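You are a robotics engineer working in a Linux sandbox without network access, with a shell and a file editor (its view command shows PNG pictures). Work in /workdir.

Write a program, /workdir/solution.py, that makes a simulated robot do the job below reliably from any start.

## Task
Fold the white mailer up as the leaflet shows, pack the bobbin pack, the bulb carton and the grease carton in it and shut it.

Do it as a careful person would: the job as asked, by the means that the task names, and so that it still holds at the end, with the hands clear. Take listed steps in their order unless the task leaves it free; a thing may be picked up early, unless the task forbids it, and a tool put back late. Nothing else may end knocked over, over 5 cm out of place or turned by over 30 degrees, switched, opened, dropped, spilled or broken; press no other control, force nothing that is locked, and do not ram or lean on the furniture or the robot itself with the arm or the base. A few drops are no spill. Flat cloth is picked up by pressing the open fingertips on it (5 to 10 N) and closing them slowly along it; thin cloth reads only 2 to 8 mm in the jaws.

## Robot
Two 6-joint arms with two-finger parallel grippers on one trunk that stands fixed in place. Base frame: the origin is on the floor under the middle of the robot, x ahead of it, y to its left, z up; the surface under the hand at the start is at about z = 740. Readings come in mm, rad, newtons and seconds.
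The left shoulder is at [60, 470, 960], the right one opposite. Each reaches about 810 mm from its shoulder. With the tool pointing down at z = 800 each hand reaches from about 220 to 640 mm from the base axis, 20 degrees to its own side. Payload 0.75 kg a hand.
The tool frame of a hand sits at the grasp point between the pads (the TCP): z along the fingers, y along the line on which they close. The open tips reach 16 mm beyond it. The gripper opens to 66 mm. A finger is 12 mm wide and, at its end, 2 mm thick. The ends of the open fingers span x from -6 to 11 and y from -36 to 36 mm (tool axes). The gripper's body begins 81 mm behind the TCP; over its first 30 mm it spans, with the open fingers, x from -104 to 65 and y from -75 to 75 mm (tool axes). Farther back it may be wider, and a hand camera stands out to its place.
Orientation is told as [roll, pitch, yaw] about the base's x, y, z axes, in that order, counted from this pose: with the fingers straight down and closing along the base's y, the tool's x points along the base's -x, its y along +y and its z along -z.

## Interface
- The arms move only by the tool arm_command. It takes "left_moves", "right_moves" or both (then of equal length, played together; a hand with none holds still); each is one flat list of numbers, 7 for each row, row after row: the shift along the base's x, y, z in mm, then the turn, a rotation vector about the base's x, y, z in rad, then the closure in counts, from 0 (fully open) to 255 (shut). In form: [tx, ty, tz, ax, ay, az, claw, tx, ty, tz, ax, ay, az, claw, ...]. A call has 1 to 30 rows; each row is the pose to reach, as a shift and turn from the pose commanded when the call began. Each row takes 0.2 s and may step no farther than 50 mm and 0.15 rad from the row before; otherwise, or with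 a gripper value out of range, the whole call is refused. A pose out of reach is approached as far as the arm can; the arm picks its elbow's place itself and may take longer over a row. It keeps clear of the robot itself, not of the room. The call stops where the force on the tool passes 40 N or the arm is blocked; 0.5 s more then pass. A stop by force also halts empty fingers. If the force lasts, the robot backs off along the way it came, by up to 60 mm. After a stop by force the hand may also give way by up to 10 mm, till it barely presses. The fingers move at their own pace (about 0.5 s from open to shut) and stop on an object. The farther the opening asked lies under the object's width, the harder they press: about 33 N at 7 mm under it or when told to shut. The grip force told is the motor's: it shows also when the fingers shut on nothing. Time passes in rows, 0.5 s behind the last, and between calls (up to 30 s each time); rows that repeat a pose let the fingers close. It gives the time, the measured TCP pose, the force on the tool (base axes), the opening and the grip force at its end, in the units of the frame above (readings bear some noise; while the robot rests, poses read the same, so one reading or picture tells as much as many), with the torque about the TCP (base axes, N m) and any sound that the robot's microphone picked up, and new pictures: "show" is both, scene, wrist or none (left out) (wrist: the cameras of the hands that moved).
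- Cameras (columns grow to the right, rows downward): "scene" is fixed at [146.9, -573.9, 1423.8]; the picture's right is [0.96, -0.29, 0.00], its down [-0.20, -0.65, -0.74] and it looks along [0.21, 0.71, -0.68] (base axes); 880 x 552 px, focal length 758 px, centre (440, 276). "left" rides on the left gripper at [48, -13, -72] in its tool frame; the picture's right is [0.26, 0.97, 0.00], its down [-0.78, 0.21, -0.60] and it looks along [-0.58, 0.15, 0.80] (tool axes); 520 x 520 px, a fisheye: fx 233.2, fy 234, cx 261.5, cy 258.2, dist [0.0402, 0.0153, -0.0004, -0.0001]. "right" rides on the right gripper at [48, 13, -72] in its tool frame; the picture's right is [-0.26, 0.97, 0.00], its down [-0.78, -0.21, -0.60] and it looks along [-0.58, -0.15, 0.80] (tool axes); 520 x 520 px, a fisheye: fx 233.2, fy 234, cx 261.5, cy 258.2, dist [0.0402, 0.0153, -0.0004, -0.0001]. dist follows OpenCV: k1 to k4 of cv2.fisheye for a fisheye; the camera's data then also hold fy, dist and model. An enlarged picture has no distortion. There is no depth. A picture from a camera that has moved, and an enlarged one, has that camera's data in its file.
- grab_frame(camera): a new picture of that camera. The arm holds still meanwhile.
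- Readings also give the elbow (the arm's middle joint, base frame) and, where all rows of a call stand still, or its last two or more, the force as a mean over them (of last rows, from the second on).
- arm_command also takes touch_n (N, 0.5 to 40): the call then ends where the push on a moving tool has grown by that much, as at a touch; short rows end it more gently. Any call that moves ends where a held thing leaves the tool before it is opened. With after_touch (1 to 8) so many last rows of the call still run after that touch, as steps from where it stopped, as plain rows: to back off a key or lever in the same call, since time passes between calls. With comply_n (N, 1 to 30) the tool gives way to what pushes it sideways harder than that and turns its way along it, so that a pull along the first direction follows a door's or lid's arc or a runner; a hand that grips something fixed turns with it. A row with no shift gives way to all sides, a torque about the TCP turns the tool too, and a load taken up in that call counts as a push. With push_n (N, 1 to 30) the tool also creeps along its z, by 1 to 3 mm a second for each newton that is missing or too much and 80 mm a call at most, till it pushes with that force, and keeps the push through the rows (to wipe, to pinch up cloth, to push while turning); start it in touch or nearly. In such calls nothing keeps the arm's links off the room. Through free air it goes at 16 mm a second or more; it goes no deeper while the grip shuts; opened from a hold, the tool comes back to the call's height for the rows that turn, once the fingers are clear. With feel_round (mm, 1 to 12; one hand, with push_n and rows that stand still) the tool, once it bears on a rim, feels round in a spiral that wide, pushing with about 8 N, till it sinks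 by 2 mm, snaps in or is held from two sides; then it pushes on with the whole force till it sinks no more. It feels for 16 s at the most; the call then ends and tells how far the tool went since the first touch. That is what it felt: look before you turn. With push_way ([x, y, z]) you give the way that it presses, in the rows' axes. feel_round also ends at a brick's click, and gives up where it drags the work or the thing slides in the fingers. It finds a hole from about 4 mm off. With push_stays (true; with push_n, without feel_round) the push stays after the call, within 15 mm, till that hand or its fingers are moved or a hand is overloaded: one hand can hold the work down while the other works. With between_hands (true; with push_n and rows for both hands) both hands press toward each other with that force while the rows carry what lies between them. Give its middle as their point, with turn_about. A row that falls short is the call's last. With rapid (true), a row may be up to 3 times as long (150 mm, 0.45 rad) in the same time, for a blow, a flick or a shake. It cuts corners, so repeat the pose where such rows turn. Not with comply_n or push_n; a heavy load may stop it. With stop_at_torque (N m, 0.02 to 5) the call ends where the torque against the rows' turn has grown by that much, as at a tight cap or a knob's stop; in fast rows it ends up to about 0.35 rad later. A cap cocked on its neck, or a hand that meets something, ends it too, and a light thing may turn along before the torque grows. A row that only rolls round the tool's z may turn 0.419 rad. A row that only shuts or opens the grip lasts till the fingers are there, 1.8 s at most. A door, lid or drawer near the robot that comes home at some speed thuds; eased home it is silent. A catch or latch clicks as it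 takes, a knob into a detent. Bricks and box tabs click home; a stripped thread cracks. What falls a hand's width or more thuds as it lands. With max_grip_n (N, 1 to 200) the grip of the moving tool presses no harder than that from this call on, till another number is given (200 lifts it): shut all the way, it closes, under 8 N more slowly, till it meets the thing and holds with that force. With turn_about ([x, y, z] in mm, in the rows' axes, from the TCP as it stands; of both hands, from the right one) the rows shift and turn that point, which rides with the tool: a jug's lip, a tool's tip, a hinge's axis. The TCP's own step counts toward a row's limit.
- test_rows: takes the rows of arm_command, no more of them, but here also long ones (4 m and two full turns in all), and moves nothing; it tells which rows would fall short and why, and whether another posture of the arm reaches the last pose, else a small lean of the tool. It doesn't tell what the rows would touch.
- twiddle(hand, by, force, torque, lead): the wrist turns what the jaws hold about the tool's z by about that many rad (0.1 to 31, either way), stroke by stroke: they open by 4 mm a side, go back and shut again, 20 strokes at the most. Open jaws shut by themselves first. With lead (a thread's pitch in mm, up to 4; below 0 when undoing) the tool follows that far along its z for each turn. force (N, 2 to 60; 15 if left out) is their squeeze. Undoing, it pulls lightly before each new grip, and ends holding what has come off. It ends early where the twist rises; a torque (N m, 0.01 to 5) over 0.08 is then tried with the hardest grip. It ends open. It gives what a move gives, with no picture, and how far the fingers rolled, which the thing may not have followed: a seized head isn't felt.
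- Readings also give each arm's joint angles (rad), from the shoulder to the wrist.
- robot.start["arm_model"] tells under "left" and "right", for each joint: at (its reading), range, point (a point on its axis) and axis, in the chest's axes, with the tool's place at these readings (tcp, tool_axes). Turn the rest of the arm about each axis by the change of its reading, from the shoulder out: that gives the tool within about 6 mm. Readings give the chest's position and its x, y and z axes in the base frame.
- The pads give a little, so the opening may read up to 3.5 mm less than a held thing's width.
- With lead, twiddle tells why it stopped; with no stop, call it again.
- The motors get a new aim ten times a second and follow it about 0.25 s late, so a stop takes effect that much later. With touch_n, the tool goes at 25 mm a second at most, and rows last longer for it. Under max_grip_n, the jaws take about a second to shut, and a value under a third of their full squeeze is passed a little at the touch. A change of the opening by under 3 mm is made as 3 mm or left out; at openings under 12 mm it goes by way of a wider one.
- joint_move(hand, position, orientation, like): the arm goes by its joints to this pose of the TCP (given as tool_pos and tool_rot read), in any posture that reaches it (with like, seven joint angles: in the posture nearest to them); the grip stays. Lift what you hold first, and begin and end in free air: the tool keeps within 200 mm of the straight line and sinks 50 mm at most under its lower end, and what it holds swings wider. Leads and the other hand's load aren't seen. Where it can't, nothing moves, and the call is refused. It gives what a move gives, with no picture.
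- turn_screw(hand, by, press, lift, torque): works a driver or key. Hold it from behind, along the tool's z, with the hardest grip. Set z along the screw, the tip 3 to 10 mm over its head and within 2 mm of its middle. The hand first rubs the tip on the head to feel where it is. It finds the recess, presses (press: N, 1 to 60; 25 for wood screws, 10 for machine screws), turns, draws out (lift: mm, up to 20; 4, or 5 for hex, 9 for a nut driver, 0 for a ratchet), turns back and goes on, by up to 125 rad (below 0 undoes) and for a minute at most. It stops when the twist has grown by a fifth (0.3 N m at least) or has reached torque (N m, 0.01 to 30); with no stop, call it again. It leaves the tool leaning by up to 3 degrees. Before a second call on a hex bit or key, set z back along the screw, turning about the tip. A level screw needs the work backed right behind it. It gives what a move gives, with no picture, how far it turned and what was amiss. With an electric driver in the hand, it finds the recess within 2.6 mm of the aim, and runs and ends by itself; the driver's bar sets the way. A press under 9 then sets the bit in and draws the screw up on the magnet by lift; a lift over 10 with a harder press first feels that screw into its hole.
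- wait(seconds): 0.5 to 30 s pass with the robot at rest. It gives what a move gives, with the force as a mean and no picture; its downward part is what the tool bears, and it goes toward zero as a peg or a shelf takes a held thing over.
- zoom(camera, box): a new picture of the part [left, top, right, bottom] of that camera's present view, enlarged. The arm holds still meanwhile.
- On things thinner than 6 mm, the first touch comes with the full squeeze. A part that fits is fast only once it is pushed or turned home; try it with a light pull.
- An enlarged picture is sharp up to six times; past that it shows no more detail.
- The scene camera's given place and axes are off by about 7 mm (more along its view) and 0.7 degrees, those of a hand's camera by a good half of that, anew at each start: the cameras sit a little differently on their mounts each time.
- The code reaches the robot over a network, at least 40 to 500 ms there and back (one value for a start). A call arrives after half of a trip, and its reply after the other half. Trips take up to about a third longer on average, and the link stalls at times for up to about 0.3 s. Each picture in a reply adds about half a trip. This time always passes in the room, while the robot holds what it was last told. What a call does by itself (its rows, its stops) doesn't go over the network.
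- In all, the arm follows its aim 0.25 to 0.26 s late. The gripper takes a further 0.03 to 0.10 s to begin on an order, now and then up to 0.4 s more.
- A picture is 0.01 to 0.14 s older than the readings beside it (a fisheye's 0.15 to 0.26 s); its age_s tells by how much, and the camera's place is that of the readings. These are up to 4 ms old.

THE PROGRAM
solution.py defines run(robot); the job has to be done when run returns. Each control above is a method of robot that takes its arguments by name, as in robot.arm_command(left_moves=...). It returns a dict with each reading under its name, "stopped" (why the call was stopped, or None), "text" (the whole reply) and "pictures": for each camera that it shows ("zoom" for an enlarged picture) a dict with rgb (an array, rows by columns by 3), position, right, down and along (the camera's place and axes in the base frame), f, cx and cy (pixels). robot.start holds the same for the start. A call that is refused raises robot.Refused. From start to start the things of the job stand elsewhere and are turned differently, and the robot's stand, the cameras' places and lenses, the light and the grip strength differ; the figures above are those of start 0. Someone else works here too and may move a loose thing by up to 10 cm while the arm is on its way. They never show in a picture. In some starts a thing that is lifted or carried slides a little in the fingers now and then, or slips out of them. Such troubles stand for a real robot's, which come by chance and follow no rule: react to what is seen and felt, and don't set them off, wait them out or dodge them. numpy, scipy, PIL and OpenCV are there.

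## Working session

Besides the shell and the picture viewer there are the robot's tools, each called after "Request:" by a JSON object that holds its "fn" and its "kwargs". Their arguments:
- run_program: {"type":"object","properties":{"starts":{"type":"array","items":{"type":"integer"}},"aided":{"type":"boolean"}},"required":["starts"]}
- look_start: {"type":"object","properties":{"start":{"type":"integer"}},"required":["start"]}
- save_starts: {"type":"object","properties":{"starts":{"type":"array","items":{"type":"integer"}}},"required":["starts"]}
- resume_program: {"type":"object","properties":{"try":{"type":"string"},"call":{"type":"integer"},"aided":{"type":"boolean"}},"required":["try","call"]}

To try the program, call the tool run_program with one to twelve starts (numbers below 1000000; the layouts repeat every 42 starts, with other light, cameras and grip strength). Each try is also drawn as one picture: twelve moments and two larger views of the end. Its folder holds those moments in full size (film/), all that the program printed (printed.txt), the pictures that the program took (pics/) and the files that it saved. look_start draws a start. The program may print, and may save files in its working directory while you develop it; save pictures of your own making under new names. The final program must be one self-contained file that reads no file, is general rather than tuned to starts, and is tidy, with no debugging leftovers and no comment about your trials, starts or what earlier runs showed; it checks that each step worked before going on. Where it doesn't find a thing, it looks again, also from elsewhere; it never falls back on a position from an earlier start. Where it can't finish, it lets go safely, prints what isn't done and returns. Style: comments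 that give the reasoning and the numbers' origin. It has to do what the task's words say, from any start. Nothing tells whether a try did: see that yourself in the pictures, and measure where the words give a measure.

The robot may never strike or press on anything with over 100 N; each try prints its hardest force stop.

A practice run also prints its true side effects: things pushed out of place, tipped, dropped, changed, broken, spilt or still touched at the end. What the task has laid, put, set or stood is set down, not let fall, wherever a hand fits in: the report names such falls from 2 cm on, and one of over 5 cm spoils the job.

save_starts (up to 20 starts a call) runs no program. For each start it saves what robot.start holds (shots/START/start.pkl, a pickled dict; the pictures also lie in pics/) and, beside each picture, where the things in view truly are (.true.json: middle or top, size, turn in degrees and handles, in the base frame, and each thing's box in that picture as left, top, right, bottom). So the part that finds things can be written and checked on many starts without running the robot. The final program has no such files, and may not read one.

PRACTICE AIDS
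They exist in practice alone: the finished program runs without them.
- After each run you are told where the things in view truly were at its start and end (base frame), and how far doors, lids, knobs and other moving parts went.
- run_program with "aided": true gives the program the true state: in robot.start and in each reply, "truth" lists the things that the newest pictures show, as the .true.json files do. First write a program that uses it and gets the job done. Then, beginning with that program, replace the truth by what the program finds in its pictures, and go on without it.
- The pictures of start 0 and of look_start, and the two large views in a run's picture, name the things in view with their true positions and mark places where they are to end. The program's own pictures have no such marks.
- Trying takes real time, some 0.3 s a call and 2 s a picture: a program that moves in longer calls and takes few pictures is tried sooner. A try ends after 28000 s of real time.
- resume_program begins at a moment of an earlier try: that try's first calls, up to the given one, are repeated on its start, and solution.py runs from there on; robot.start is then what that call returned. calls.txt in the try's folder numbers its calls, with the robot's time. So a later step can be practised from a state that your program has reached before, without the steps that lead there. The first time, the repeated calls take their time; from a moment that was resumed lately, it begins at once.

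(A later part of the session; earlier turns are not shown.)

```bash
cd /workdir && ls && ls dev tmp && cat b.sh && cat dev/p1_core.py
```

```text
b.sh
dev
pics
runs
shots
solution.py
start0
tmp
dev:
backA.pkl
base0.py
dbg.py
dragB.pkl
e1.py
e10.py
e11.py
e12.py
e13.py
e14.py
e15.py
e16.py
e17.py
e18.py
e19.py
e2.py
e20.py
e21.py
e22.py
e23.py
e24.py
e25.py
e3.py
e4.py
e5.py
e6.py
e7.py
e8.py
e9.py
earsL.pkl
earsR.pkl
front.pkl
job.py
p1_core.py
p2_vision.py
p3_mailer.py
prefront.pkl
st39.pkl
wing.pkl

tmp:
a.py
cal.pkl
cam.py
clear.py
dp.py
fit0.py
fr.py
fr2.py
geo.py
hand.png
kin.py
left.png
lib.py
m.png
m2.png
mosaic.py
o.txt
o1.txt
o2.txt
opt.py
r.png
rect.py
right.png
s1.py
s10.py
s11.py
s12.py
s13.py
s14.py
s15.py
s16.py
s17.py
s18.py
s19.py
s2.py
s3.py
s4.py
s5.py
s6.py
s7.pkl
s7.py
s8.py
s9.py
z.png
#!/bin/bash
cd /workdir; cat dev/p[0-9]_*.py dev/dbg.py "$@" > solution.py; python3 -c "import ast;ast.parse(open('solution.py').read())"; date +%T
from collections import namedtuple

import cv2
import numpy as np
from scipy.ndimage import map_coordinates
from scipy.optimize import least_squares
from scipy.spatial.transform import Rotation

HANDS = ("left", "right")
X, Y, Z = np.eye(3)


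# ---------------------------------------------------------------- geometry

def vec(*values):
    return np.array(values, float)


def unit(v):
    return np.asarray(v, float) / np.linalg.norm(v)


def turn(v):
    """Rotation matrix of a rotation vector (Rodrigues)."""
    angle = np.sqrt(v[0] * v[0] + v[1] * v[1] + v[2] * v[2])
    if angle < 1e-12:
        return np.eye(3)
    k = np.array([[0, -v[2], v[1]], [v[2], 0, -v[0]], [-v[1], v[0], 0]]) / angle
    return np.eye(3) + np.sin(angle) * k + (1 - np.cos(angle)) * (k @ k)


def about(axis, degrees):
    return turn(unit(axis) * np.radians(degrees))


def rotvec(matrix):
    return Rotation.from_matrix(matrix).as_rotvec()


def tool_axes(reading):
    """Columns: the tool's x, y, z for a [roll, pitch, yaw] reading."""
    return Rotation.from_euler("xyz", reading).as_matrix() @ np.diag([-1.0, 1.0, -1.0])


def camera_axes(picture):
    axes = np.column_stack([picture[k] for k in ("right", "down", "along")])
    return Rotation.from_matrix(axes).as_matrix()


def pointing(way, side):
    """Tool axes with the fingers along `way` and the camera toward `side`."""
    z = unit(way)
    x = unit(side - z * (z @ side))
    return np.column_stack([x, np.cross(z, x), z])


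# ---------------------------------------------------------------- arms

class Unfinished(Exception):
    """A step failed and could not be mended."""


JOINTS = [0, 1, 3, 4, 5, 6]      # the third of the seven readings is a dummy
TIP = vec(2.3, 0, 16)
WRIST = vec(0, 0, -199.75)
SLACK = vec(4.5, 10, 7, 2.5, 2, 5.5) * 1e-3
SAG = vec(5.5, 2.75, 2.9, 11.5, 11.5, 14) * 1e-3
Goal = namedtuple("Goal", "tip rot gap push", defaults=[np.zeros(3)])


class Arm:
    """One arm: its chain, its calibration and what it was last told."""

    def __init__(self, name, start):
        model = start["arm_model"][name]
        chest = vec(*start["chest position"])
        self.name = name
        self.rest = vec(*model["at"])[JOINTS]
        self.limits = np.array(model["range"])[JOINTS]
        self.points = np.array(model["point"])[JOINTS] + chest
        self.axes = np.array([unit(model["axis"][j]) for j in JOINTS])
        self.tcp = vec(*model["tcp"]) + chest
        self.frame = Rotation.from_matrix(np.array(model["tool_axes"]).T).as_matrix()
        self.offsets = np.zeros(6)       # true joint angles less the readings
        self.mount = np.zeros(6)         # the camera's shift and turn, tool axes
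        self.gap = start[name + "_grip_width"]
        self.push = np.zeros(3)
        self.q = self.rest.copy()
        self.read(start)
        self.lag = np.zeros(6)           # where in its slack each joint's command stands
        self.order = self.q + self.sag(self.q)
        self.aim = self.q.copy()         # where the last path was to end
        picture = start["pictures"][name]
        _, _, tcp, rot = self.chain(self.q)
        self.lens = (rot.T @ (picture["position"] - tcp), rot.T @ camera_axes(picture))

    def chain(self, q):
        """Joint points, joint axes, TCP and tool axes at the angles q."""
        rot, shift = np.eye(3), np.zeros(3)
        points, axes = np.empty((6, 3)), np.empty((6, 3))
        for j in range(6):
            points[j], axes[j] = rot @ self.points[j] + shift, rot @ self.axes[j]
            rot = rot @ turn(self.axes[j] * (q[j] - self.rest[j]))
            shift = points[j] - rot @ self.points[j]
        return points, axes, rot @ self.tcp + shift, rot @ self.frame

    def solve(self, tcp, rot, q):
        """Joint angles near q for a TCP pose, or None."""
        for _ in range(40):
            points, axes, at, now = self.chain(q)
            miss = np.r_[(tcp - at) / 200, rotvec(rot @ now.T)]
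            if np.abs(miss).max() < 2e-5:
                return q
            jac = np.vstack([np.cross(axes, at - points).T / 200, axes.T])
            step = np.linalg.solve(jac.T @ jac + 1e-6 * np.eye(6), jac.T @ miss)
            q = q + step * min(1, 0.3 / np.abs(step).max())
        return None

    def load(self, q):
        points, axes, tcp, rot = self.chain(q)
        masses = [(1, 0.79, points[1] + 0.75 * (points[2] - points[1])),
                  (2, 0.32, (points[2] + points[3]) / 2), (3, 0.41, (points[3] + points[4]) / 2),
                  (5, 0.70, tcp + rot @ vec(-20, 0, -100))]
        return vec(*[sum(np.cross(at - points[j], vec(0, 0, -9.81e-3 * kg)) @ axes[j]
                         for last, kg, at in masses if last >= j) for j in range(6)])

    def sag(self, q, push=None):
        """How far each joint's command must lie ahead to bear the arm and to push."""
        torque = -self.load(q)
        if push is not None:
            points, axes, tcp, rot = self.chain(q)
            torque += np.cross(axes, tcp + rot @ TIP - points) @ push / 1000
        return SAG * torque

    def read(self, reply):
        """Joint angles from the TCP reading, which is finer than their own."""
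        coarse = vec(*reply[self.name + "_joint angles"])[JOINTS]
        points, axes, tcp, rot = self.chain(coarse)
        miss = vec(*reply[self.name + "_tool_pos"]) - tcp
        jac = np.cross(axes, tcp - points).T
        self.q = coarse + jac.T @ np.linalg.solve(jac @ jac.T + 100 * np.eye(3), miss)
        self.width = reply[self.name + "_grip_width"]
        self.force = vec(*reply[self.name + "_wrist_force"])

    def pose(self, q=None):
        """True place of the fingertips and true tool axes."""
        _, _, tcp, rot = self.chain((self.q if q is None else q) + self.offsets)
        return tcp + rot @ TIP, rot

    def reach(self, target, lever, q):
        """Turn the first three joints of q till the point `lever` of the tool is on the target."""
        q = q.copy()
        for _ in range(40):
            points, axes, tcp, rot = self.chain(q + self.offsets)
            at = tcp + rot @ lever
            if np.abs(target - at).max() < 0.01:
                return q
            step = np.linalg.lstsq(np.cross(axes[:3], at - points[:3]).T, target - at, rcond=None)[0]
            q[:3] += step * min(1, 0.3 / np.abs(step).max())
        raise Unfinished(f"the {self.name} arm cannot reach {np.round(target)}")

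    def angles(self, tip, rot):
        """Joint readings that put the fingertips there, with the elbow up and the wrist unwound."""
        q = self.reach(tip + rot @ (WRIST - TIP), WRIST, self.rest)
        q[3:] = -self.offsets[3:]
        _, axes, _, straight = self.chain(q + self.offsets)
        sense = np.sign(axes[3] @ straight[:, 2])
        q[3:] += Rotation.from_matrix(straight.T @ rot).as_euler("ZYZ") * vec(sense, 1, sense)
        q = self.reach(tip, TIP, q)
        if (q < self.limits[:, 0]).any() or (q > self.limits[:, 1]).any():
            raise Unfinished(f"the {self.name} arm's joints do not allow the pose at {np.round(tip)}")
        return q

    def camera(self, q, offsets=None, mount=None):
        """True place and axes of the hand's camera."""
        offsets = self.offsets if offsets is None else offsets
        mount = self.mount if mount is None else mount
        _, _, tcp, rot = self.chain(q + offsets)
        return tcp + rot @ (self.lens[0] + mount[:3]), rot @ turn(mount[3:]) @ self.lens[1]

    def rows(self, steps):
        """Rows of one call that lead the joints through (angles, gap, push) steps."""
        _, _, tcp0, rot0 = self.chain(self.order)
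        rows = []
        for q, gap, push in steps:
            self.lag = np.clip(self.lag + 8 * (q - self.aim), -SLACK, SLACK)
            self.aim, self.gap, self.push = q, gap, push
            ahead = self.sag(q, push)
            strain = ahead - self.sag(q)
            self.lag = np.where(np.abs(strain) > SLACK, SLACK * np.sign(strain), self.lag)
            self.order = q + ahead + self.lag
            _, _, tcp, rot = self.chain(self.order)
            claw = np.clip(255 * (1 - gap / 66), 0, 255)
            rows += [*(tcp - tcp0), *rotvec(rot @ rot0.T), round(claw)]
        return [float(v) for v in rows]

    def take_stock(self, before):
        """After a free move: the command is whatever explains the readings."""
        moved = self.q - before
        lag = np.clip(self.order - self.sag(self.q) - self.q, -SLACK, SLACK)
        driven = (np.abs(moved) > 3e-3) & (np.abs(self.lag) >= SLACK)
        self.lag = np.where(driven, self.lag, lag)
        self.aim, self.push = self.q.copy(), np.zeros(3)
        self.order = self.q + self.sag(self.q) + self.lag


class Rig:
    """Both arms, moved along paths of (fingertip place, tool axes, gap)."""

    def __init__(self, robot):
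        self.robot = robot
        self.arms = {name: Arm(name, robot.start) for name in HANDS}
        self.reply = robot.start

    def note(self, reply):
        self.reply = reply
        for arm in self.arms.values():
            arm.read(reply)

    def plan(self, paths, pace):
        """Cut the paths into rows of at most `pace` mm; hands keep in step.

        The tips go straight while the wrist's joints turn evenly, which never winds a joint up.
        """
        plans = {name: [] for name in paths}
        last = {name: (arm.aim, Goal(*arm.pose(arm.aim), arm.gap, arm.push)) for name, arm in self.arms.items()}
        for k in range(max(map(len, paths.values()))):
            goals = {name: path[min(k, len(path) - 1)] for name, path in paths.items()}
            ends = {name: (self.arms[name].angles(goal.tip, goal.rot), goal) for name, goal in goals.items()}
            count = 1
            for name, (q, goal) in ends.items():
                old_q, old = last[name]
                count = max(count, np.linalg.norm(goal.tip - old.tip) / pace, np.linalg.norm(goal.push - old.push) / 5,
                            np.linalg.norm(q - old_q) / 0.08)
            count = int(np.ceil(count))
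            for name, steps in plans.items():
                (old_q, old), (q, new) = last[name], ends[name]
                for t in np.arange(1, count + 1) / count:
                    between = self.arms[name].reach(old.tip + t * (new.tip - old.tip), TIP, old_q + t * (q - old_q))
                    steps.append((between, old.gap + t * (new.gap - old.gap), old.push + t * (new.push - old.push)))
            last = ends
        return plans

    def move(self, pace=35, touching=False, **options):
        """Follow left= and right= paths. Unless `touching`, the hands end in free air."""
        paths = {name: options.pop(name) for name in HANDS if name in options}
        paths = {name: path if isinstance(path, list) else [path] for name, path in paths.items()}
        plans = self.plan(paths, pace)
        for first in range(0, len(next(iter(plans.values()))), 30):
            before = {name: self.arms[name].q for name in plans}
            rows = {name + "_moves": self.arms[name].rows(steps[first:first + 30]) for name, steps in plans.items()}
            self.note(self.robot.arm_command(**rows, **options))
            stopped = self.reply["stopped"] or "out of reach" in self.reply["text"]
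            if stopped or not touching:
                for name in plans:
                    self.arms[name].take_stock(before[name])
            if stopped:
                return False
        return True

    def settle(self, within=0.8, tries=4, **goals):
        """Nudge the hands onto their goals."""
        for _ in range(tries):
            off = {name: goal for name, goal in goals.items()
                   if np.linalg.norm(self.arms[name].pose()[0] - goal[0]) > within}
            if not off:
                break
            self.move(**off)

    def look(self, name):
        self.seen = self.robot.grab_frame(camera=name)
        return View(self.seen["pictures"][name], self.arms.get(name))
```

```bash
cd /workdir && cat dev/job.py dev/dbg.py dev/p3_mailer.py
```

```text
def cs(t): return np.cos(np.radians(t))
def sn(t): return np.sin(np.radians(t))
def rad(t): return vec(0,cs(t),sn(t))
def hp(az,lean,cam=-1):
    d=vec(cs(az),sn(az),0); return pointing(-Z-np.tan(np.radians(lean))*d,cam*d)
class Job:
    def __init__(s,robot,fn):
        s.rig,s.d=load_rig(robot,fn); s.robot=robot; s.site=Site(*s.d['site']); s.keys=[]
    def see(s,h='left'):
        s.rig.look(h); t=true_site(s.rig.seen)
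        if t is None: s.rig.look('scene'); t=true_site(s.rig.seen)
        s.site=t or s.site; true_folds(s.rig.seen)
    def rep(s,tag,w,side=0):
        W=s.rig.arms[w]; r=s.rig.reply; f=true_folds(r); t=true_site(r)
        print(' ',tag,s.site.local(W.pose()[0])+side*W.width/2,'g',W.width,r[w+'_grasp_force'],[round(f.get(k,0)) for k in s.keys],t and np.r_[s.site.local(t.origin)[:2],np.degrees(t.values[2]-s.site.values[2])].round(),(r['stopped'] or '')[:50])
    def go(s,h,*goals,**k): return s.rig.move(**{h:[s.site.goal(*g) for g in goals]},**k)
    def at(s,h): return s.site.local(s.rig.arms[h].pose()[0])
    def hold(s,h,x,y,R,F=22,up=70,gap=66,load=(0,0,0)):
        p=s.at(h)
        s.go(h,([*p[:2],max(up,p[2])],R,gap),([x,y,up],R,gap),([x,y,12],R,gap))
        s.go(h,([x,y,3],R,gap),([x,y,3],R,gap,-F*Z),pace=4,touching=True)
        d=unit(np.cross(R[:,1],Z)); tilt=0; log=[]
        for _ in range(7 if gap>20 else 0):
            share=np.clip(vec(*s.rig.reply[h+'_torque'])@s.site.rot@d/max(s.rig.arms[h].force[2],5)/(gap/2000),-1,1); log.append(share)
            if abs(share)<.35: break
            tilt+=.7*share; s.go(h,([x,y,3],about(d,tilt)@R,gap,-F*Z),touching=True)
        R=about(d,tilt)@R; print('  hold',h,np.array(log),round(tilt,1),s.rig.arms[h].force)
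        if np.any(load): s.go(h,([x,y,3],about(np.cross(Z,load),.14*np.linalg.norm(load))@R,gap,-F*Z),touching=True); print('  biased',vec(*s.rig.reply[h+'_torque'])@s.site.rot,s.rig.arms[h].force)
        return R
    def lift(s,w,o,out,r,cam,top=55,F=4.5,lean=9):
        R=pointing(-Z-np.tan(np.radians(lean))*out,cam); side=R[:,1]*np.sign(R[:,1]@out); W=s.rig.arms[w]
        G=lambda rad,a,g,f=(0,0,0),dz=0,claw=None:(o+rad*(cs(a)*out+sn(a)*Z)+dz*Z-side*g/2,R,g if claw is None else claw,vec(*f))
        s.go(w,G(r+6,0,66,dz=70),G(r+6,0,66,dz=14)); s.rig.settle(**{w:s.site.goal(*G(r+6,0,66,dz=9))})
        zs=[]; z=lambda:(s.at(w)+side*W.width/2)[2]
        for dz in range(0,-19,-3):
            s.go(w,G(r+6,0,66,dz=dz),pace=3,touching=True); zs.append(z())
            if len(zs)>2 and zs[-3]-zs[-1]<1.2: break
        print('  stair',dz,np.array(zs))
        for _ in range(2): s.go(w,*[G(r+6,0,66,dz=dz,claw=0)]*2,touching=True,max_grip_n=F)
        s.rep('in',w,side); z0=zs[-1]; rr=r+2
        s.go(w,G(rr,0,66,dz=dz,claw=0),pace=1.2,touching=True)
        while z()<z0+4 and dz<16:
            dz+=1.5; rr=max(rr-.8,r-5); s.go(w,G(rr,0,66,dz=dz,claw=0),touching=True)
        s.rep('eased %.0f'%dz,w,side); a0=np.degrees(dz/r)+5
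        s.go(w,*[G(r-5,a,66,claw=0) for a in np.linspace(a0,top,8)],pace=3,touching=True); s.rep('top',w,side)
        s.go(w,G(r-5,top,66,claw=66),G(r-5,top,66,claw=66),G(r+8,top-25,50),G(r+8,5,40),max_grip_n=200); s.rep('off',w,side)
        return G,side
    def unhold(s,h,up=25):
        W=s.rig.arms[h]; p,R=W.pose(); s.rig.move(**{h:[Goal(p+8*Z,R,W.gap),Goal(p+up*Z,R,W.gap)]},pace=8)
    def drag(s,h,x,y,R,to,F=20,up=70):
        R=s.hold(h,x,y,R,F=F,up=up); a=s.site.values; W=s.rig.arms[h]
        path=[Site(*(a+t*(to-a))).goal([x,y,3],R,66,-F*Z) for t in np.linspace(0,1,7)]
        drag=.4*F*unit(path[-1].tip-path[0].tip); path=[g._replace(push=g.push+drag) for g in path]
        s.rig.move(**{h:path},pace=8,touching=True); print('  drag miss',W.pose()[0]-path[-1].tip); s.unhold(h,up)
    def press(s,w,g,z,side=0,most=16):
        for F in range(3,most,3):
            if s.at(w)[2]<z: break
            s.go(w,(*g[:3],-F*Z),touching=True); s.rep('F%d'%F,w)
    def level(s,h,x,y,R,F,up,want=0):
        """press both fingers down; end with the load shared or on the `want` side"""
        p=s.at(h); gap=66
        s.go(h,([*p[:2],max(up,p[2])],R,gap),([x,y,up],R,gap),([x,y,12],R,gap),max_grip_n=200)
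        s.go(h,([x,y,2],R,gap),([x,y,2],R,gap,-F*Z),pace=4,touching=True)
        d=unit(np.cross(R[:,1],Z)); tilt=0; step=.8; last=0; log=[]
        sense=np.sign(np.cross(want,Z)@d) if np.any(want) else 0
        for _ in range(8):
            share=np.clip(vec(*s.rig.reply[h+'_torque'])@s.site.rot@d/max(s.rig.arms[h].force[2],5)/(gap/2000),-1,1); log.append(share)
            if share*last<0: step/=2
            if abs(share)<.6 or (step<.5 and share*sense>0): break
            last=share; tilt+=step*np.sign(share); s.go(h,([x,y,2],about(d,tilt)@R,gap,-F*Z),touching=True)
        print('  level',h,np.array(log),round(tilt,1)); return about(d,tilt)@R
    def nip(s,w,o,out,r,cam,top=42,F=8,L=22,clear=5,sidelean=0,up=50):
        axis=np.cross(out,Z); R=about(axis,-2.6)@about(out,sidelean)@pointing(-Z,cam); c=o+(r+clear-33)*out
        R=s.level(w,c[0],c[1],R,L,up,want=-out); side=R[:,1]*np.sign(R[:,1]@out)
        inner=c+1.5*Z-33*side; g=66-clear
        s.go(w,*[(inner+side*g/2,R,0,-L*Z)]*4,touching=True,max_grip_n=F); s.rep('in',w,side)
        P=lambda a,claw,f:(inner+about(axis,a)@side*g/2,about(axis,a)@R,claw,-f*Z)
        s.go(w,*[P(a,0,L) for a in np.linspace(0,top,12)[1:]],pace=3,touching=True); s.rep('nip',w,side)
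        s.go(w,P(top,66,L),P(top,66,L),P(top,66,0),touching=True,max_grip_n=200)
        p,R2,_,_=P(top,66,0); s.go(w,(p+8*Z+6*out,R2,66),(c+35*Z+12*out,R,66),pace=12); s.rep('off',w,side)
def orient2(az,lean,cam): return pointing(-Z-np.tan(np.radians(lean))*vec(cs(az),sn(az),0),vec(cs(cam),sn(cam),0))
def pose(t,side=1):
    x,y,z,az,lean,cam=t[:6]; m=lambda a:a if side>0 else 180-a
    return vec(side*x,y,z),orient2(m(az),lean,m(cam)),(t[6] if len(t)>6 else 0)
def stroke(J,h,T,back,hold=8,marks=(),off=60,side=1,up=90):
    G=[pose(t,side) for t in T]; away=lambda g:(g[0]-off*g[1][:,2],g[1],g[2])
    p=J.at(h); a=away(G[0]); J.go(h,([*p[:2],max(p[2],up)],J.site.rot.T@J.rig.arms[h].pose()[1],G[0][2]),([*a[0][:2],max(a[0][2],up)],a[1],a[2]),a,G[0])
    k=1
    for m in (*marks,len(G)): J.go(h,*G[k:m],pace=6,touching=True); J.rep(m,h); k=m
    J.robot.wait(seconds=hold)
    J.go(h,*G[-2:back-1:-1],away(G[back]),pace=10); J.rep('free',h)
def sidepose(t,side):
    """(x,z) of the outer fingertip, gap, outward lean, forward lean"""
    x,z,gap,lean,fwd,y=t[:6]; R=pointing(-vec(side*np.tan(np.radians(lean)),-np.tan(np.radians(fwd)),1),Y)
    R=pointing(R[:,2],np.cross(R[:,2],vec(side*cs(lean),0,-sn(lean)))*-side); o=R[:,1]*np.sign(R[:,1]@X*side)
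    return vec(side*x,y,z)-o*gap/2,R,(t[6] if len(t)>6 else gap)


import pickle, os, sys
np.set_printoptions(precision=1, suppress=True, linewidth=160)
def true(reply,name):
    for t in reply.get('truth') or []:
        if t['name']==name: return t
def true_site(reply):
    t=true(reply,'white mailer')
    return t and Site(*t['centre'][:2],np.radians(t['yaw']))
SHORT=lambda n:''.join({'left':'L','right':'R'}.get(w,w[:3].capitalize()) for w in n.split()[2:] if w!='wall')
def angles(reply):
    m=true(reply,'white mailer')
    s=f"[{m['centre']} {m['yaw']:.0f} t{m['tilt']}] " if m else ''
    return s+' '.join(f"{SHORT(t['name'])}={t['now']:.0f}" for t in sorted(reply.get('truth') or [],key=lambda t:t['name']) if 'now' in t and abs(t['now'])>1.5)
def save_state(rig,fn,**extra):
    pickle.dump(dict(arms={n:dict(a.__dict__) for n,a in rig.arms.items()},**extra),open(fn,'wb'))
def load_rig(robot,fn):
    d=pickle.load(open(fn,'rb')); rig=Rig.__new__(Rig); rig.robot=robot; rig.reply=robot.start; rig.arms={}
    for n,v in d['arms'].items():
        a=Arm.__new__(Arm); a.push=np.zeros(3); a.__dict__.update(v); rig.arms[n]=a
    return rig,d
TN={'front':'front wall','back':'back wall','lid':'lid','flap':'tuck flap'}
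for _s,_w in((-1,'left'),(1,'right')):
    for _k,_n in (('front ear','front ear'),('back ear','back ear'),('outer','outer wall'),('top','wall top'),('inner','inner wall'),('wing','lid wing')): TN[_k,_s]=_w+' '+_n
KNOWN={}
def true_folds(reply):
    for k,n in TN.items():
        t=true(reply,'white mailer '+n)
        if t: KNOWN[k]=t['now']
    return dict(KNOWN)
def torques(rig,h):
    a=rig.arms[h]; P,A,t,r=a.chain(a.q); w=vec(*rig.reply[h+'_torque'])
    return np.cross(A,t-P)@a.force/1000+A@w,(a.order-a.q-a.sag(a.q))*1000

class Counted:
    def __init__(s,robot,n): s.r,s.n=robot,n
    def __getattr__(s,k):
        f=getattr(s.r,k)
        if k in('start','Refused'): return f
        def g(**kw):
            s.n+=1; return f(**kw)
        return g
def stages(robot,fn,*steps,first=30):
    n=pickle.load(open(fn,'rb')).get('n',first); robot=Counted(robot,n); J=Job(robot,fn); KNOWN.update(J.d.get('known',{}))
    try:
        for f in steps:
            f(J); J.see(); save_state(J.rig,f.__name__+'.pkl',site=J.site.values,n=robot.n,known=dict(KNOWN))
            print('==',f.__name__,'call',robot.n,J.site.values[:2],round(np.degrees(J.site.values[2])),{(k if isinstance(k,str) else k[0]+'LR'[k[1]>0]):round(v) for k,v in KNOWN.items() if abs(v)>1.5})
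    except Unfinished as e: print('UNFINISHED',e)


# ---------------------------------------------------------------- the mailer

def mirrored(half):
    return half + [(-x, y) for x, y in half[::-1]]


# name: (the panel it hangs on, a point of its crease, the way it points when flat, outline)
PANELS = {
    "base": (None, None, None, mirrored([(83.3, -54), (83.3, 54)])),
    "front": ("base", (0, -54), -Y, mirrored([(0, -95.5), (7.4, -98.6), (10.5, -106), (80, -106), (80, -54)])),
    "back": ("base", (0, 54), Y, mirrored([(80, 54), (80, 107)])),
    "lid": ("back", (0, 107), Y, mirrored([(72.3, 107), (72.3, 211.5)])),
    "flap": ("lid", (0, 211.5), Y, mirrored([(67.3, 211.5), (67.3, 240), (62, 252.7), (49.3, 258)])),
}
EAR = [(80, 56.5), (126, 56.5), (129.3, 60), (129.3, 88), (104.5, 102.2), (80, 104.2)]
for _side in (-1, 1):
    for _name, _parent, _x, _outline in [
            ("front ear", "front", 80, [(x, -y) for x, y in EAR[::-1]]),
            ("back ear", "back", 80, EAR),
            ("outer", "base", 83.3, [(83.3, -55), (136.4, -55), (136.4, 55), (83.3, 55)]),
            ("top", ("outer", _side), 136.4, [(136.4, -51.2), (143.1, -51.2), (143.1, 51.2), (136.4, 51.2)]),
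            ("inner", ("top", _side), 143.1, [(143.1, -51), (193.4, -47.6), (193.4, 47.6), (143.1, 51)]),
            ("wing", "lid", 72.3, [(72.3, 110), (89, 113.5), (103, 123), (112.5, 137), (115.7, 154),
                                   (115.7, 189.4), (72.3, 204.2)])]:
        PANELS[_name, _side] = (_parent, (_side * _x, 0), _side * X,
                                [(_side * x, y) for x, y in _outline[::_side]])


def panel_frame(name, folds):
    """Rotation and shift that take a panel from the flat blank to where `folds` (degrees) put it."""
    parent, crease, way, _ = PANELS[name]
    if parent is None:
        return np.eye(3), np.zeros(3)
    rot, shift = panel_frame(parent, folds)
    own, crease = about(np.cross(way, Z), folds.get(name, 0)), vec(*crease, CARD / 2)
    return rot @ own, shift + rot @ (crease - own @ crease)


def folded(name, points, folds):
    rot, shift = panel_frame(name, folds)
    return np.asarray(points, float) @ rot.T + shift


def leaning(right, back, camera):
    """Tool axes of a hand whose body leans by so many degrees, with its camera toward `camera`."""
    return pointing(-vec(np.tan(np.radians(right)), np.tan(np.radians(back)), 1), camera)
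```

```bash
cd /workdir && cat tmp/lib.py tmp/clear.py tmp/opt.py tmp/s19.py tmp/dp.py
```

```text
import sys,glob,json,pickle
sys.path.insert(0,'/workdir/tmp')
src=''.join(open(f).read() for f in sorted(glob.glob('/workdir/dev/p[0-9]_*.py')))+open('/workdir/dev/dbg.py').read()
exec(compile(src,'lib','exec'))
from mosaic import mosaic
from cam import load as loadpic
class Fake:
    def __init__(s,n): s.start=pickle.load(open(f'/workdir/shots/{n}/start.pkl','rb'))
def dots(im,uv,col,sc=1,r=1):
    for u in uv:
        if np.isfinite(u).all() and np.abs(u).max()<5000: cv2.circle(im,(int((u[0]+.5)*sc*16-8),int((u[1]+.5)*sc*16-8)),r*16,col,-1,cv2.LINE_AA,4)
def big(v,sc=3): return cv2.resize(v.picture['rgb'][:,:,::-1],None,fx=sc,fy=sc,interpolation=cv2.INTER_CUBIC)
def cs(t): return np.cos(np.radians(t))
def sn(t): return np.sin(np.radians(t))
def rad(t): return vec(0,cs(t),sn(t))
def hp(az,lean,cam=-1):
    d=vec(cs(az),sn(az),0); return pointing(-Z-np.tan(np.radians(lean))*d,cam*d)
import itertools
from lib import *
from scipy.spatial import cKDTree
def boxpts(lo,hi,st=6):
    ax=[np.linspace(l,h,max(2,int((h-l)/st)+1)) for l,h in zip(lo,hi)]
    G=np.stack(np.meshgrid(*ax,indexing='ij'),-1); m=np.zeros(G.shape[:3],bool); m[[0,-1]]=1; m[:,[0,-1]]=1; m[:,:,[0,-1]]=1
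    return G[m]
def finger():
    P=[]
    for b in np.arange(0,93,3.):
        x0=-5.2-.37*b if b<=70 else (-31 if b<76 else -21); x1=5.2+.16*b if b<54 else (25 if b<76 else 15)
        y0=.09*min(b,75); y1=min(1.5+.43*b,26)
        for x in np.linspace(x0,x1,max(2,int((x1-x0)/6)+1)): P+=[(x,y0,-b),(x,y1,-b)]
        for y in np.linspace(y0,y1,int((y1-y0)/6)+2)[1:-1]: P+=[(x0,y,-b),(x1,y,-b)]
    return np.array(P)
F=finger()
BODY={'rail':boxpts((-40,-78,-120),(25,78,-90),8),'eye':boxpts((25,-25,-112),(65,25,-88),8),'d405':boxpts((-118,-27,-160),(-60,27,-110),9),
      'brk':boxpts((-60,-20,-150),(-30,20,-122),10),'motor':boxpts((-32,-34,-240),(32,34,-120),12)}
def hand(gap):
    parts={'f+':F+(0,gap/2,0),'f-':F*(1,-1,1)-(0,gap/2,0),**BODY}
    return np.vstack(list(parts.values())),np.concatenate([[k]*len(v) for k,v in parts.items()])
_H={}
def handpts(g):
    k=round(g[2]); 
    if k not in _H: _H[k]=hand(k)
    P,L=_H[k]; return P@g[1].T+g[0],L,-P[:,2]
def poly_dist(p,poly):
    a=np.array(poly,float); b=np.roll(a,-1,0); d=b-a; r=p[:,None]-a; t=np.clip((r*d).sum(2)/np.maximum((d*d).sum(1),1e-9),0,1)
    dist=np.sqrt(((r-t[...,None]*d)**2).sum(2).min(1))
    cr=((a[:,1]>p[:,1:2])!=(b[:,1]>p[:,1:2]))&(r[...,0]<d[:,0]*r[...,1]/np.where(d[:,1]==0,1e-9,d[:,1]))
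    return np.where(cr.sum(1)%2,0,dist)
def panel_dist(P,name,folds):
    R,t=panel_frame(name,folds); p=(P-t)@R; o=np.array(PANELS[name][3]); dz=np.maximum(np.abs(p[:,2]-1.5)-1.5,0)
    out=np.full(len(P),60.); m=(dz<60)&(p[:,:2]>o.min(0)-60).all(1)&(p[:,:2]<o.max(0)+60).all(1)
    if m.any(): out[m]=np.hypot(poly_dist(p[m,:2],o),dz[m])
    return out
def joints(name,site,g):
    """analytic reach, q4,q5,q6"""
    tip,R=site.goal(*g)[:2]; w=tip-R@TIP-200*R[:,2]; sh=vec(60,470 if name=='left' else -470,960); d=w-sh; D=np.linalg.norm(d)
    h=unit(vec(d[0],d[1],0)); el=np.arctan2(d[2],np.hypot(*d[:2])); c=np.clip((D*D+300**2-305.9**2)/(2*D*300),-1,1); e=el-np.arccos(c)
    f=h*np.cos(e)+Z*np.sin(e); y=np.cross(Z,h); x=np.cross(y,f); M=np.c_[x,y,f].T@R
    q5=np.arccos(np.clip(M[2,2],-1,1)); q4=np.arctan2(M[1,2],M[0,2]); q6=np.arctan2(M[2,1],-M[2,0])
    return D,q4,q5,q6,w,w-300*f
def report(name,site,g,folds,other=None,skip=(),near=14,cartons=True):
    P,L,b=handpts(g); out=[]
    need=np.clip(.13*b-1,0,14)
    for n in PANELS:
        if n in skip: m=(L!='f+')&(L!='f-')
        else: m=b>near
        d=panel_dist(P[m],n,folds); k=(d-need[m]).argmin(); out.append((d[k]-need[m][k],f"{L[m][k]}@{b[m][k]:.0f}-{n}:{d[k]:.0f}"))
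    m=b>60; z=P[m,2]-(np.where(P[m,0]>205,28,0) if cartons else 0); k=z.argmin(); out.append((z[k]-10,f"{L[m][k]}-table:{z[k]:.0f}"))
    W=site.world(P); d=np.hypot(np.maximum(W[:,0]-181,0),np.maximum(W[:,2]-838,0))+np.minimum(0,np.maximum(W[:,0]-181,W[:,2]-838)); k=d.argmin(); out.append((d[k]-14,f"{L[k]}-slab:{d[k]:.0f}"))
    D,q4,q5,q6,w,e=joints(name,site,g)
    out.append(((585-D)/2,f"reach:{D:.0f}")); out.append((min(q5-.4,2.05-q5)*60,f"q5:{q5:.2f}")); out.append(((2.85-abs(q6))*60,f"q6:{q6:.2f}")); out.append(((2.3-abs(q4))*60,f"q4:{q4:.2f}"))
    if other is not None:
        d=cKDTree(handpts(other)[0]).query(P[::2])[0].min(); out.append(((d-40)/2,f"other:{d:.0f}"))
    out.sort(key=lambda t:t[0]); return out
def show(tag,*a,**k):
    o=report(*a,**k); print(tag,f"{o[0][0]:.0f}",' | '.join(s for v,s in o[:4] if v<12).replace("'",""))
if __name__=='__main__':
    st=Fake(39).start; site=Site(320,115,-np.pi/2)
    for n in HANDS:
        a=Arm(n,st); g=(vec(10,20,30),leaning(20,-10,unit(vec(1,-1,0))),20); print(a.angles(*site.goal(*g)[:2],a.q).round(2).tolist(),np.round(joints(n,site,g)[:4],2).tolist())
from dp import *
import time
def orient2(az,lean,cam):
    """hand's body leans toward az by lean; its camera faces the compass direction cam"""
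    return pointing(-Z-np.tan(np.radians(lean))*vec(cs(az),sn(az),0),vec(cs(cam),sn(cam),0))
def climb(f,x,sig,secs,seed=0):
    rng=np.random.default_rng(seed); x=np.array(x,float); best=f(x); t=time.time(); k=0
    while time.time()-t<secs:
        y=x+sig*rng.normal(size=len(x))*(rng.random(len(x))<.5)*rng.choice([.3,1]); v=f(y); k+=1
        if v>best: x,best=y,v
    return x,best,k
def soft(m): return -3*np.log(np.mean(np.exp(-np.minimum(m,14)/3)))
def pose(t,side=1):
    x,y,z,az,lean,cam=t[:6]; m=lambda a:a if side>0 else 180-a
    return vec(side*x,y,z),orient2(m(az),lean,m(cam)),(t[6] if len(t)>6 else 0)
def check(tag,h,sites,T,folds,side=1,n=4,**k):
    """T rows; folds(u) for u in 0..len(T)-1"""
    T=np.array(T,float); out=[]
    for i in range(len(T)-1):
        worst=None
        for u in i+np.arange(n+1)/n:
            t=[np.interp(u,range(len(T)),c) for c in T.T]
            for site in sites:
                o=report(h,site,pose(t,side),folds(u),**k)
                if worst is None or o[0][0]<worst[0][0]: worst=o
        out.append(f"{worst[0][0]:.0f} {worst[0][1]}".replace("'",""))
    print(tag,' | '.join(out))
from opt import *
exec(open('/workdir/dev/job.py').read().split('class Job')[0]); s=open('/workdir/dev/job.py').read(); exec(s[s.index('def sidepose'):])
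T=[(198,24,0,38,-8,-6),(187,24,0,38,-8,-6),(172,27,0,38,-8,-6),(140,62,0,38,-8,-6),(112,64,16,36,-6,-6),(106,47,44,35,-4,-6),(88,42,45,33,0,-8),(87,36,42,17,8,-8),(87,28,36,6,12,-8),(86,20,12,0,12,-8)]
FO=[(0,0),(0,0),(18,14),(40,32),(55,50),(62,60),(90,74),(90,112),(90,138),(90,178)]
site=Site(371,109,-np.pi/2)
for side in(1,-1):
    h=HANDS[side>0]; o=HANDS[side<0]; hold=(vec(-side*32,-55,28),orient2(90+90*side,31,90-90*side),3)
    for i,(t,(a,b)) in enumerate(zip(T,FO)):
        f={'front':88,'back':78,('wing',-1):51,('outer',side):a,('top',side):b/2,('inner',side):b/2}
        for s_ in(-1,1): f['front ear',s_]=f['back ear',s_]=82 if a<70 or s_!=side else 90
        if side<0: f['outer',1]=f['top',1]=f['inner',1]=90
        g=sidepose(t,side); show(f'{h} {i} {g[1][:,0]}',h,site,g,f,other=hold,skip=[(k,side) for k in('outer','top','inner')],cartons=side>0)
    show('hold',o,site,hold,f,skip=['front'])
from clear import *
import itertools
def orient(az,lean,roll): return hp(az,lean,-1)@about(Z,roll)
FP=hand(0)[0][:2*len(F)]
def touch(panel,folds,p,R,sign=-1,pts=FP):
    """slide the closed fingers along the panel's normal until they touch its back; p is a point of the flat blank"""
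    Rp,t=panel_frame(panel,folds); q=(pts@R.T)@Rp+vec(p[0],p[1],0); o=np.array(PANELS[panel][3])
    m=poly_dist(q[:,:2],o)==0
    if m.sum()<8: return None
    k=np.flatnonzero(m)[(-sign*q[m,2]).argmax()]; off=-q[k,2]+(3 if sign>0 else 0)
    return Rp@vec(p[0],p[1],off)+t,q[k,:2],off
def jm(h,sites,g):
    out=99
    for site in sites:
        D,q4,q5,q6,w,e=joints(h,site,g); out=min(out,(585-D)/2,min(q5-.35,2.05-q5)*60,(2.85-abs(q6))*60,(2.6-abs(q4))*60)
    return out
def dp(layers,cap=8,wrot=.02,wq=1.5):
    """layers: lists of (margin,R,q,info)"""
    cost=[np.array([np.exp(-min(c[0],cap)/4) for c in L]) for L in layers]; acc=cost[0]; back=[]
    for A,B,c in zip(layers,layers[1:],cost[1:]):
        qa=np.array([a[2] for a in A]); qb=np.array([b[2] for b in B]); d=((qa[:,None]-qb[None])**2).sum(2)
        T=acc[:,None]+wq*d*.3; back.append(T.argmin(0)); acc=T.min(0)+c
    k=acc.argmin(); ks=[k]
    for b in back[::-1]: k=b[k]; ks.append(k)
    return [L[k] for L,k in zip(layers,ks[::-1])]
```

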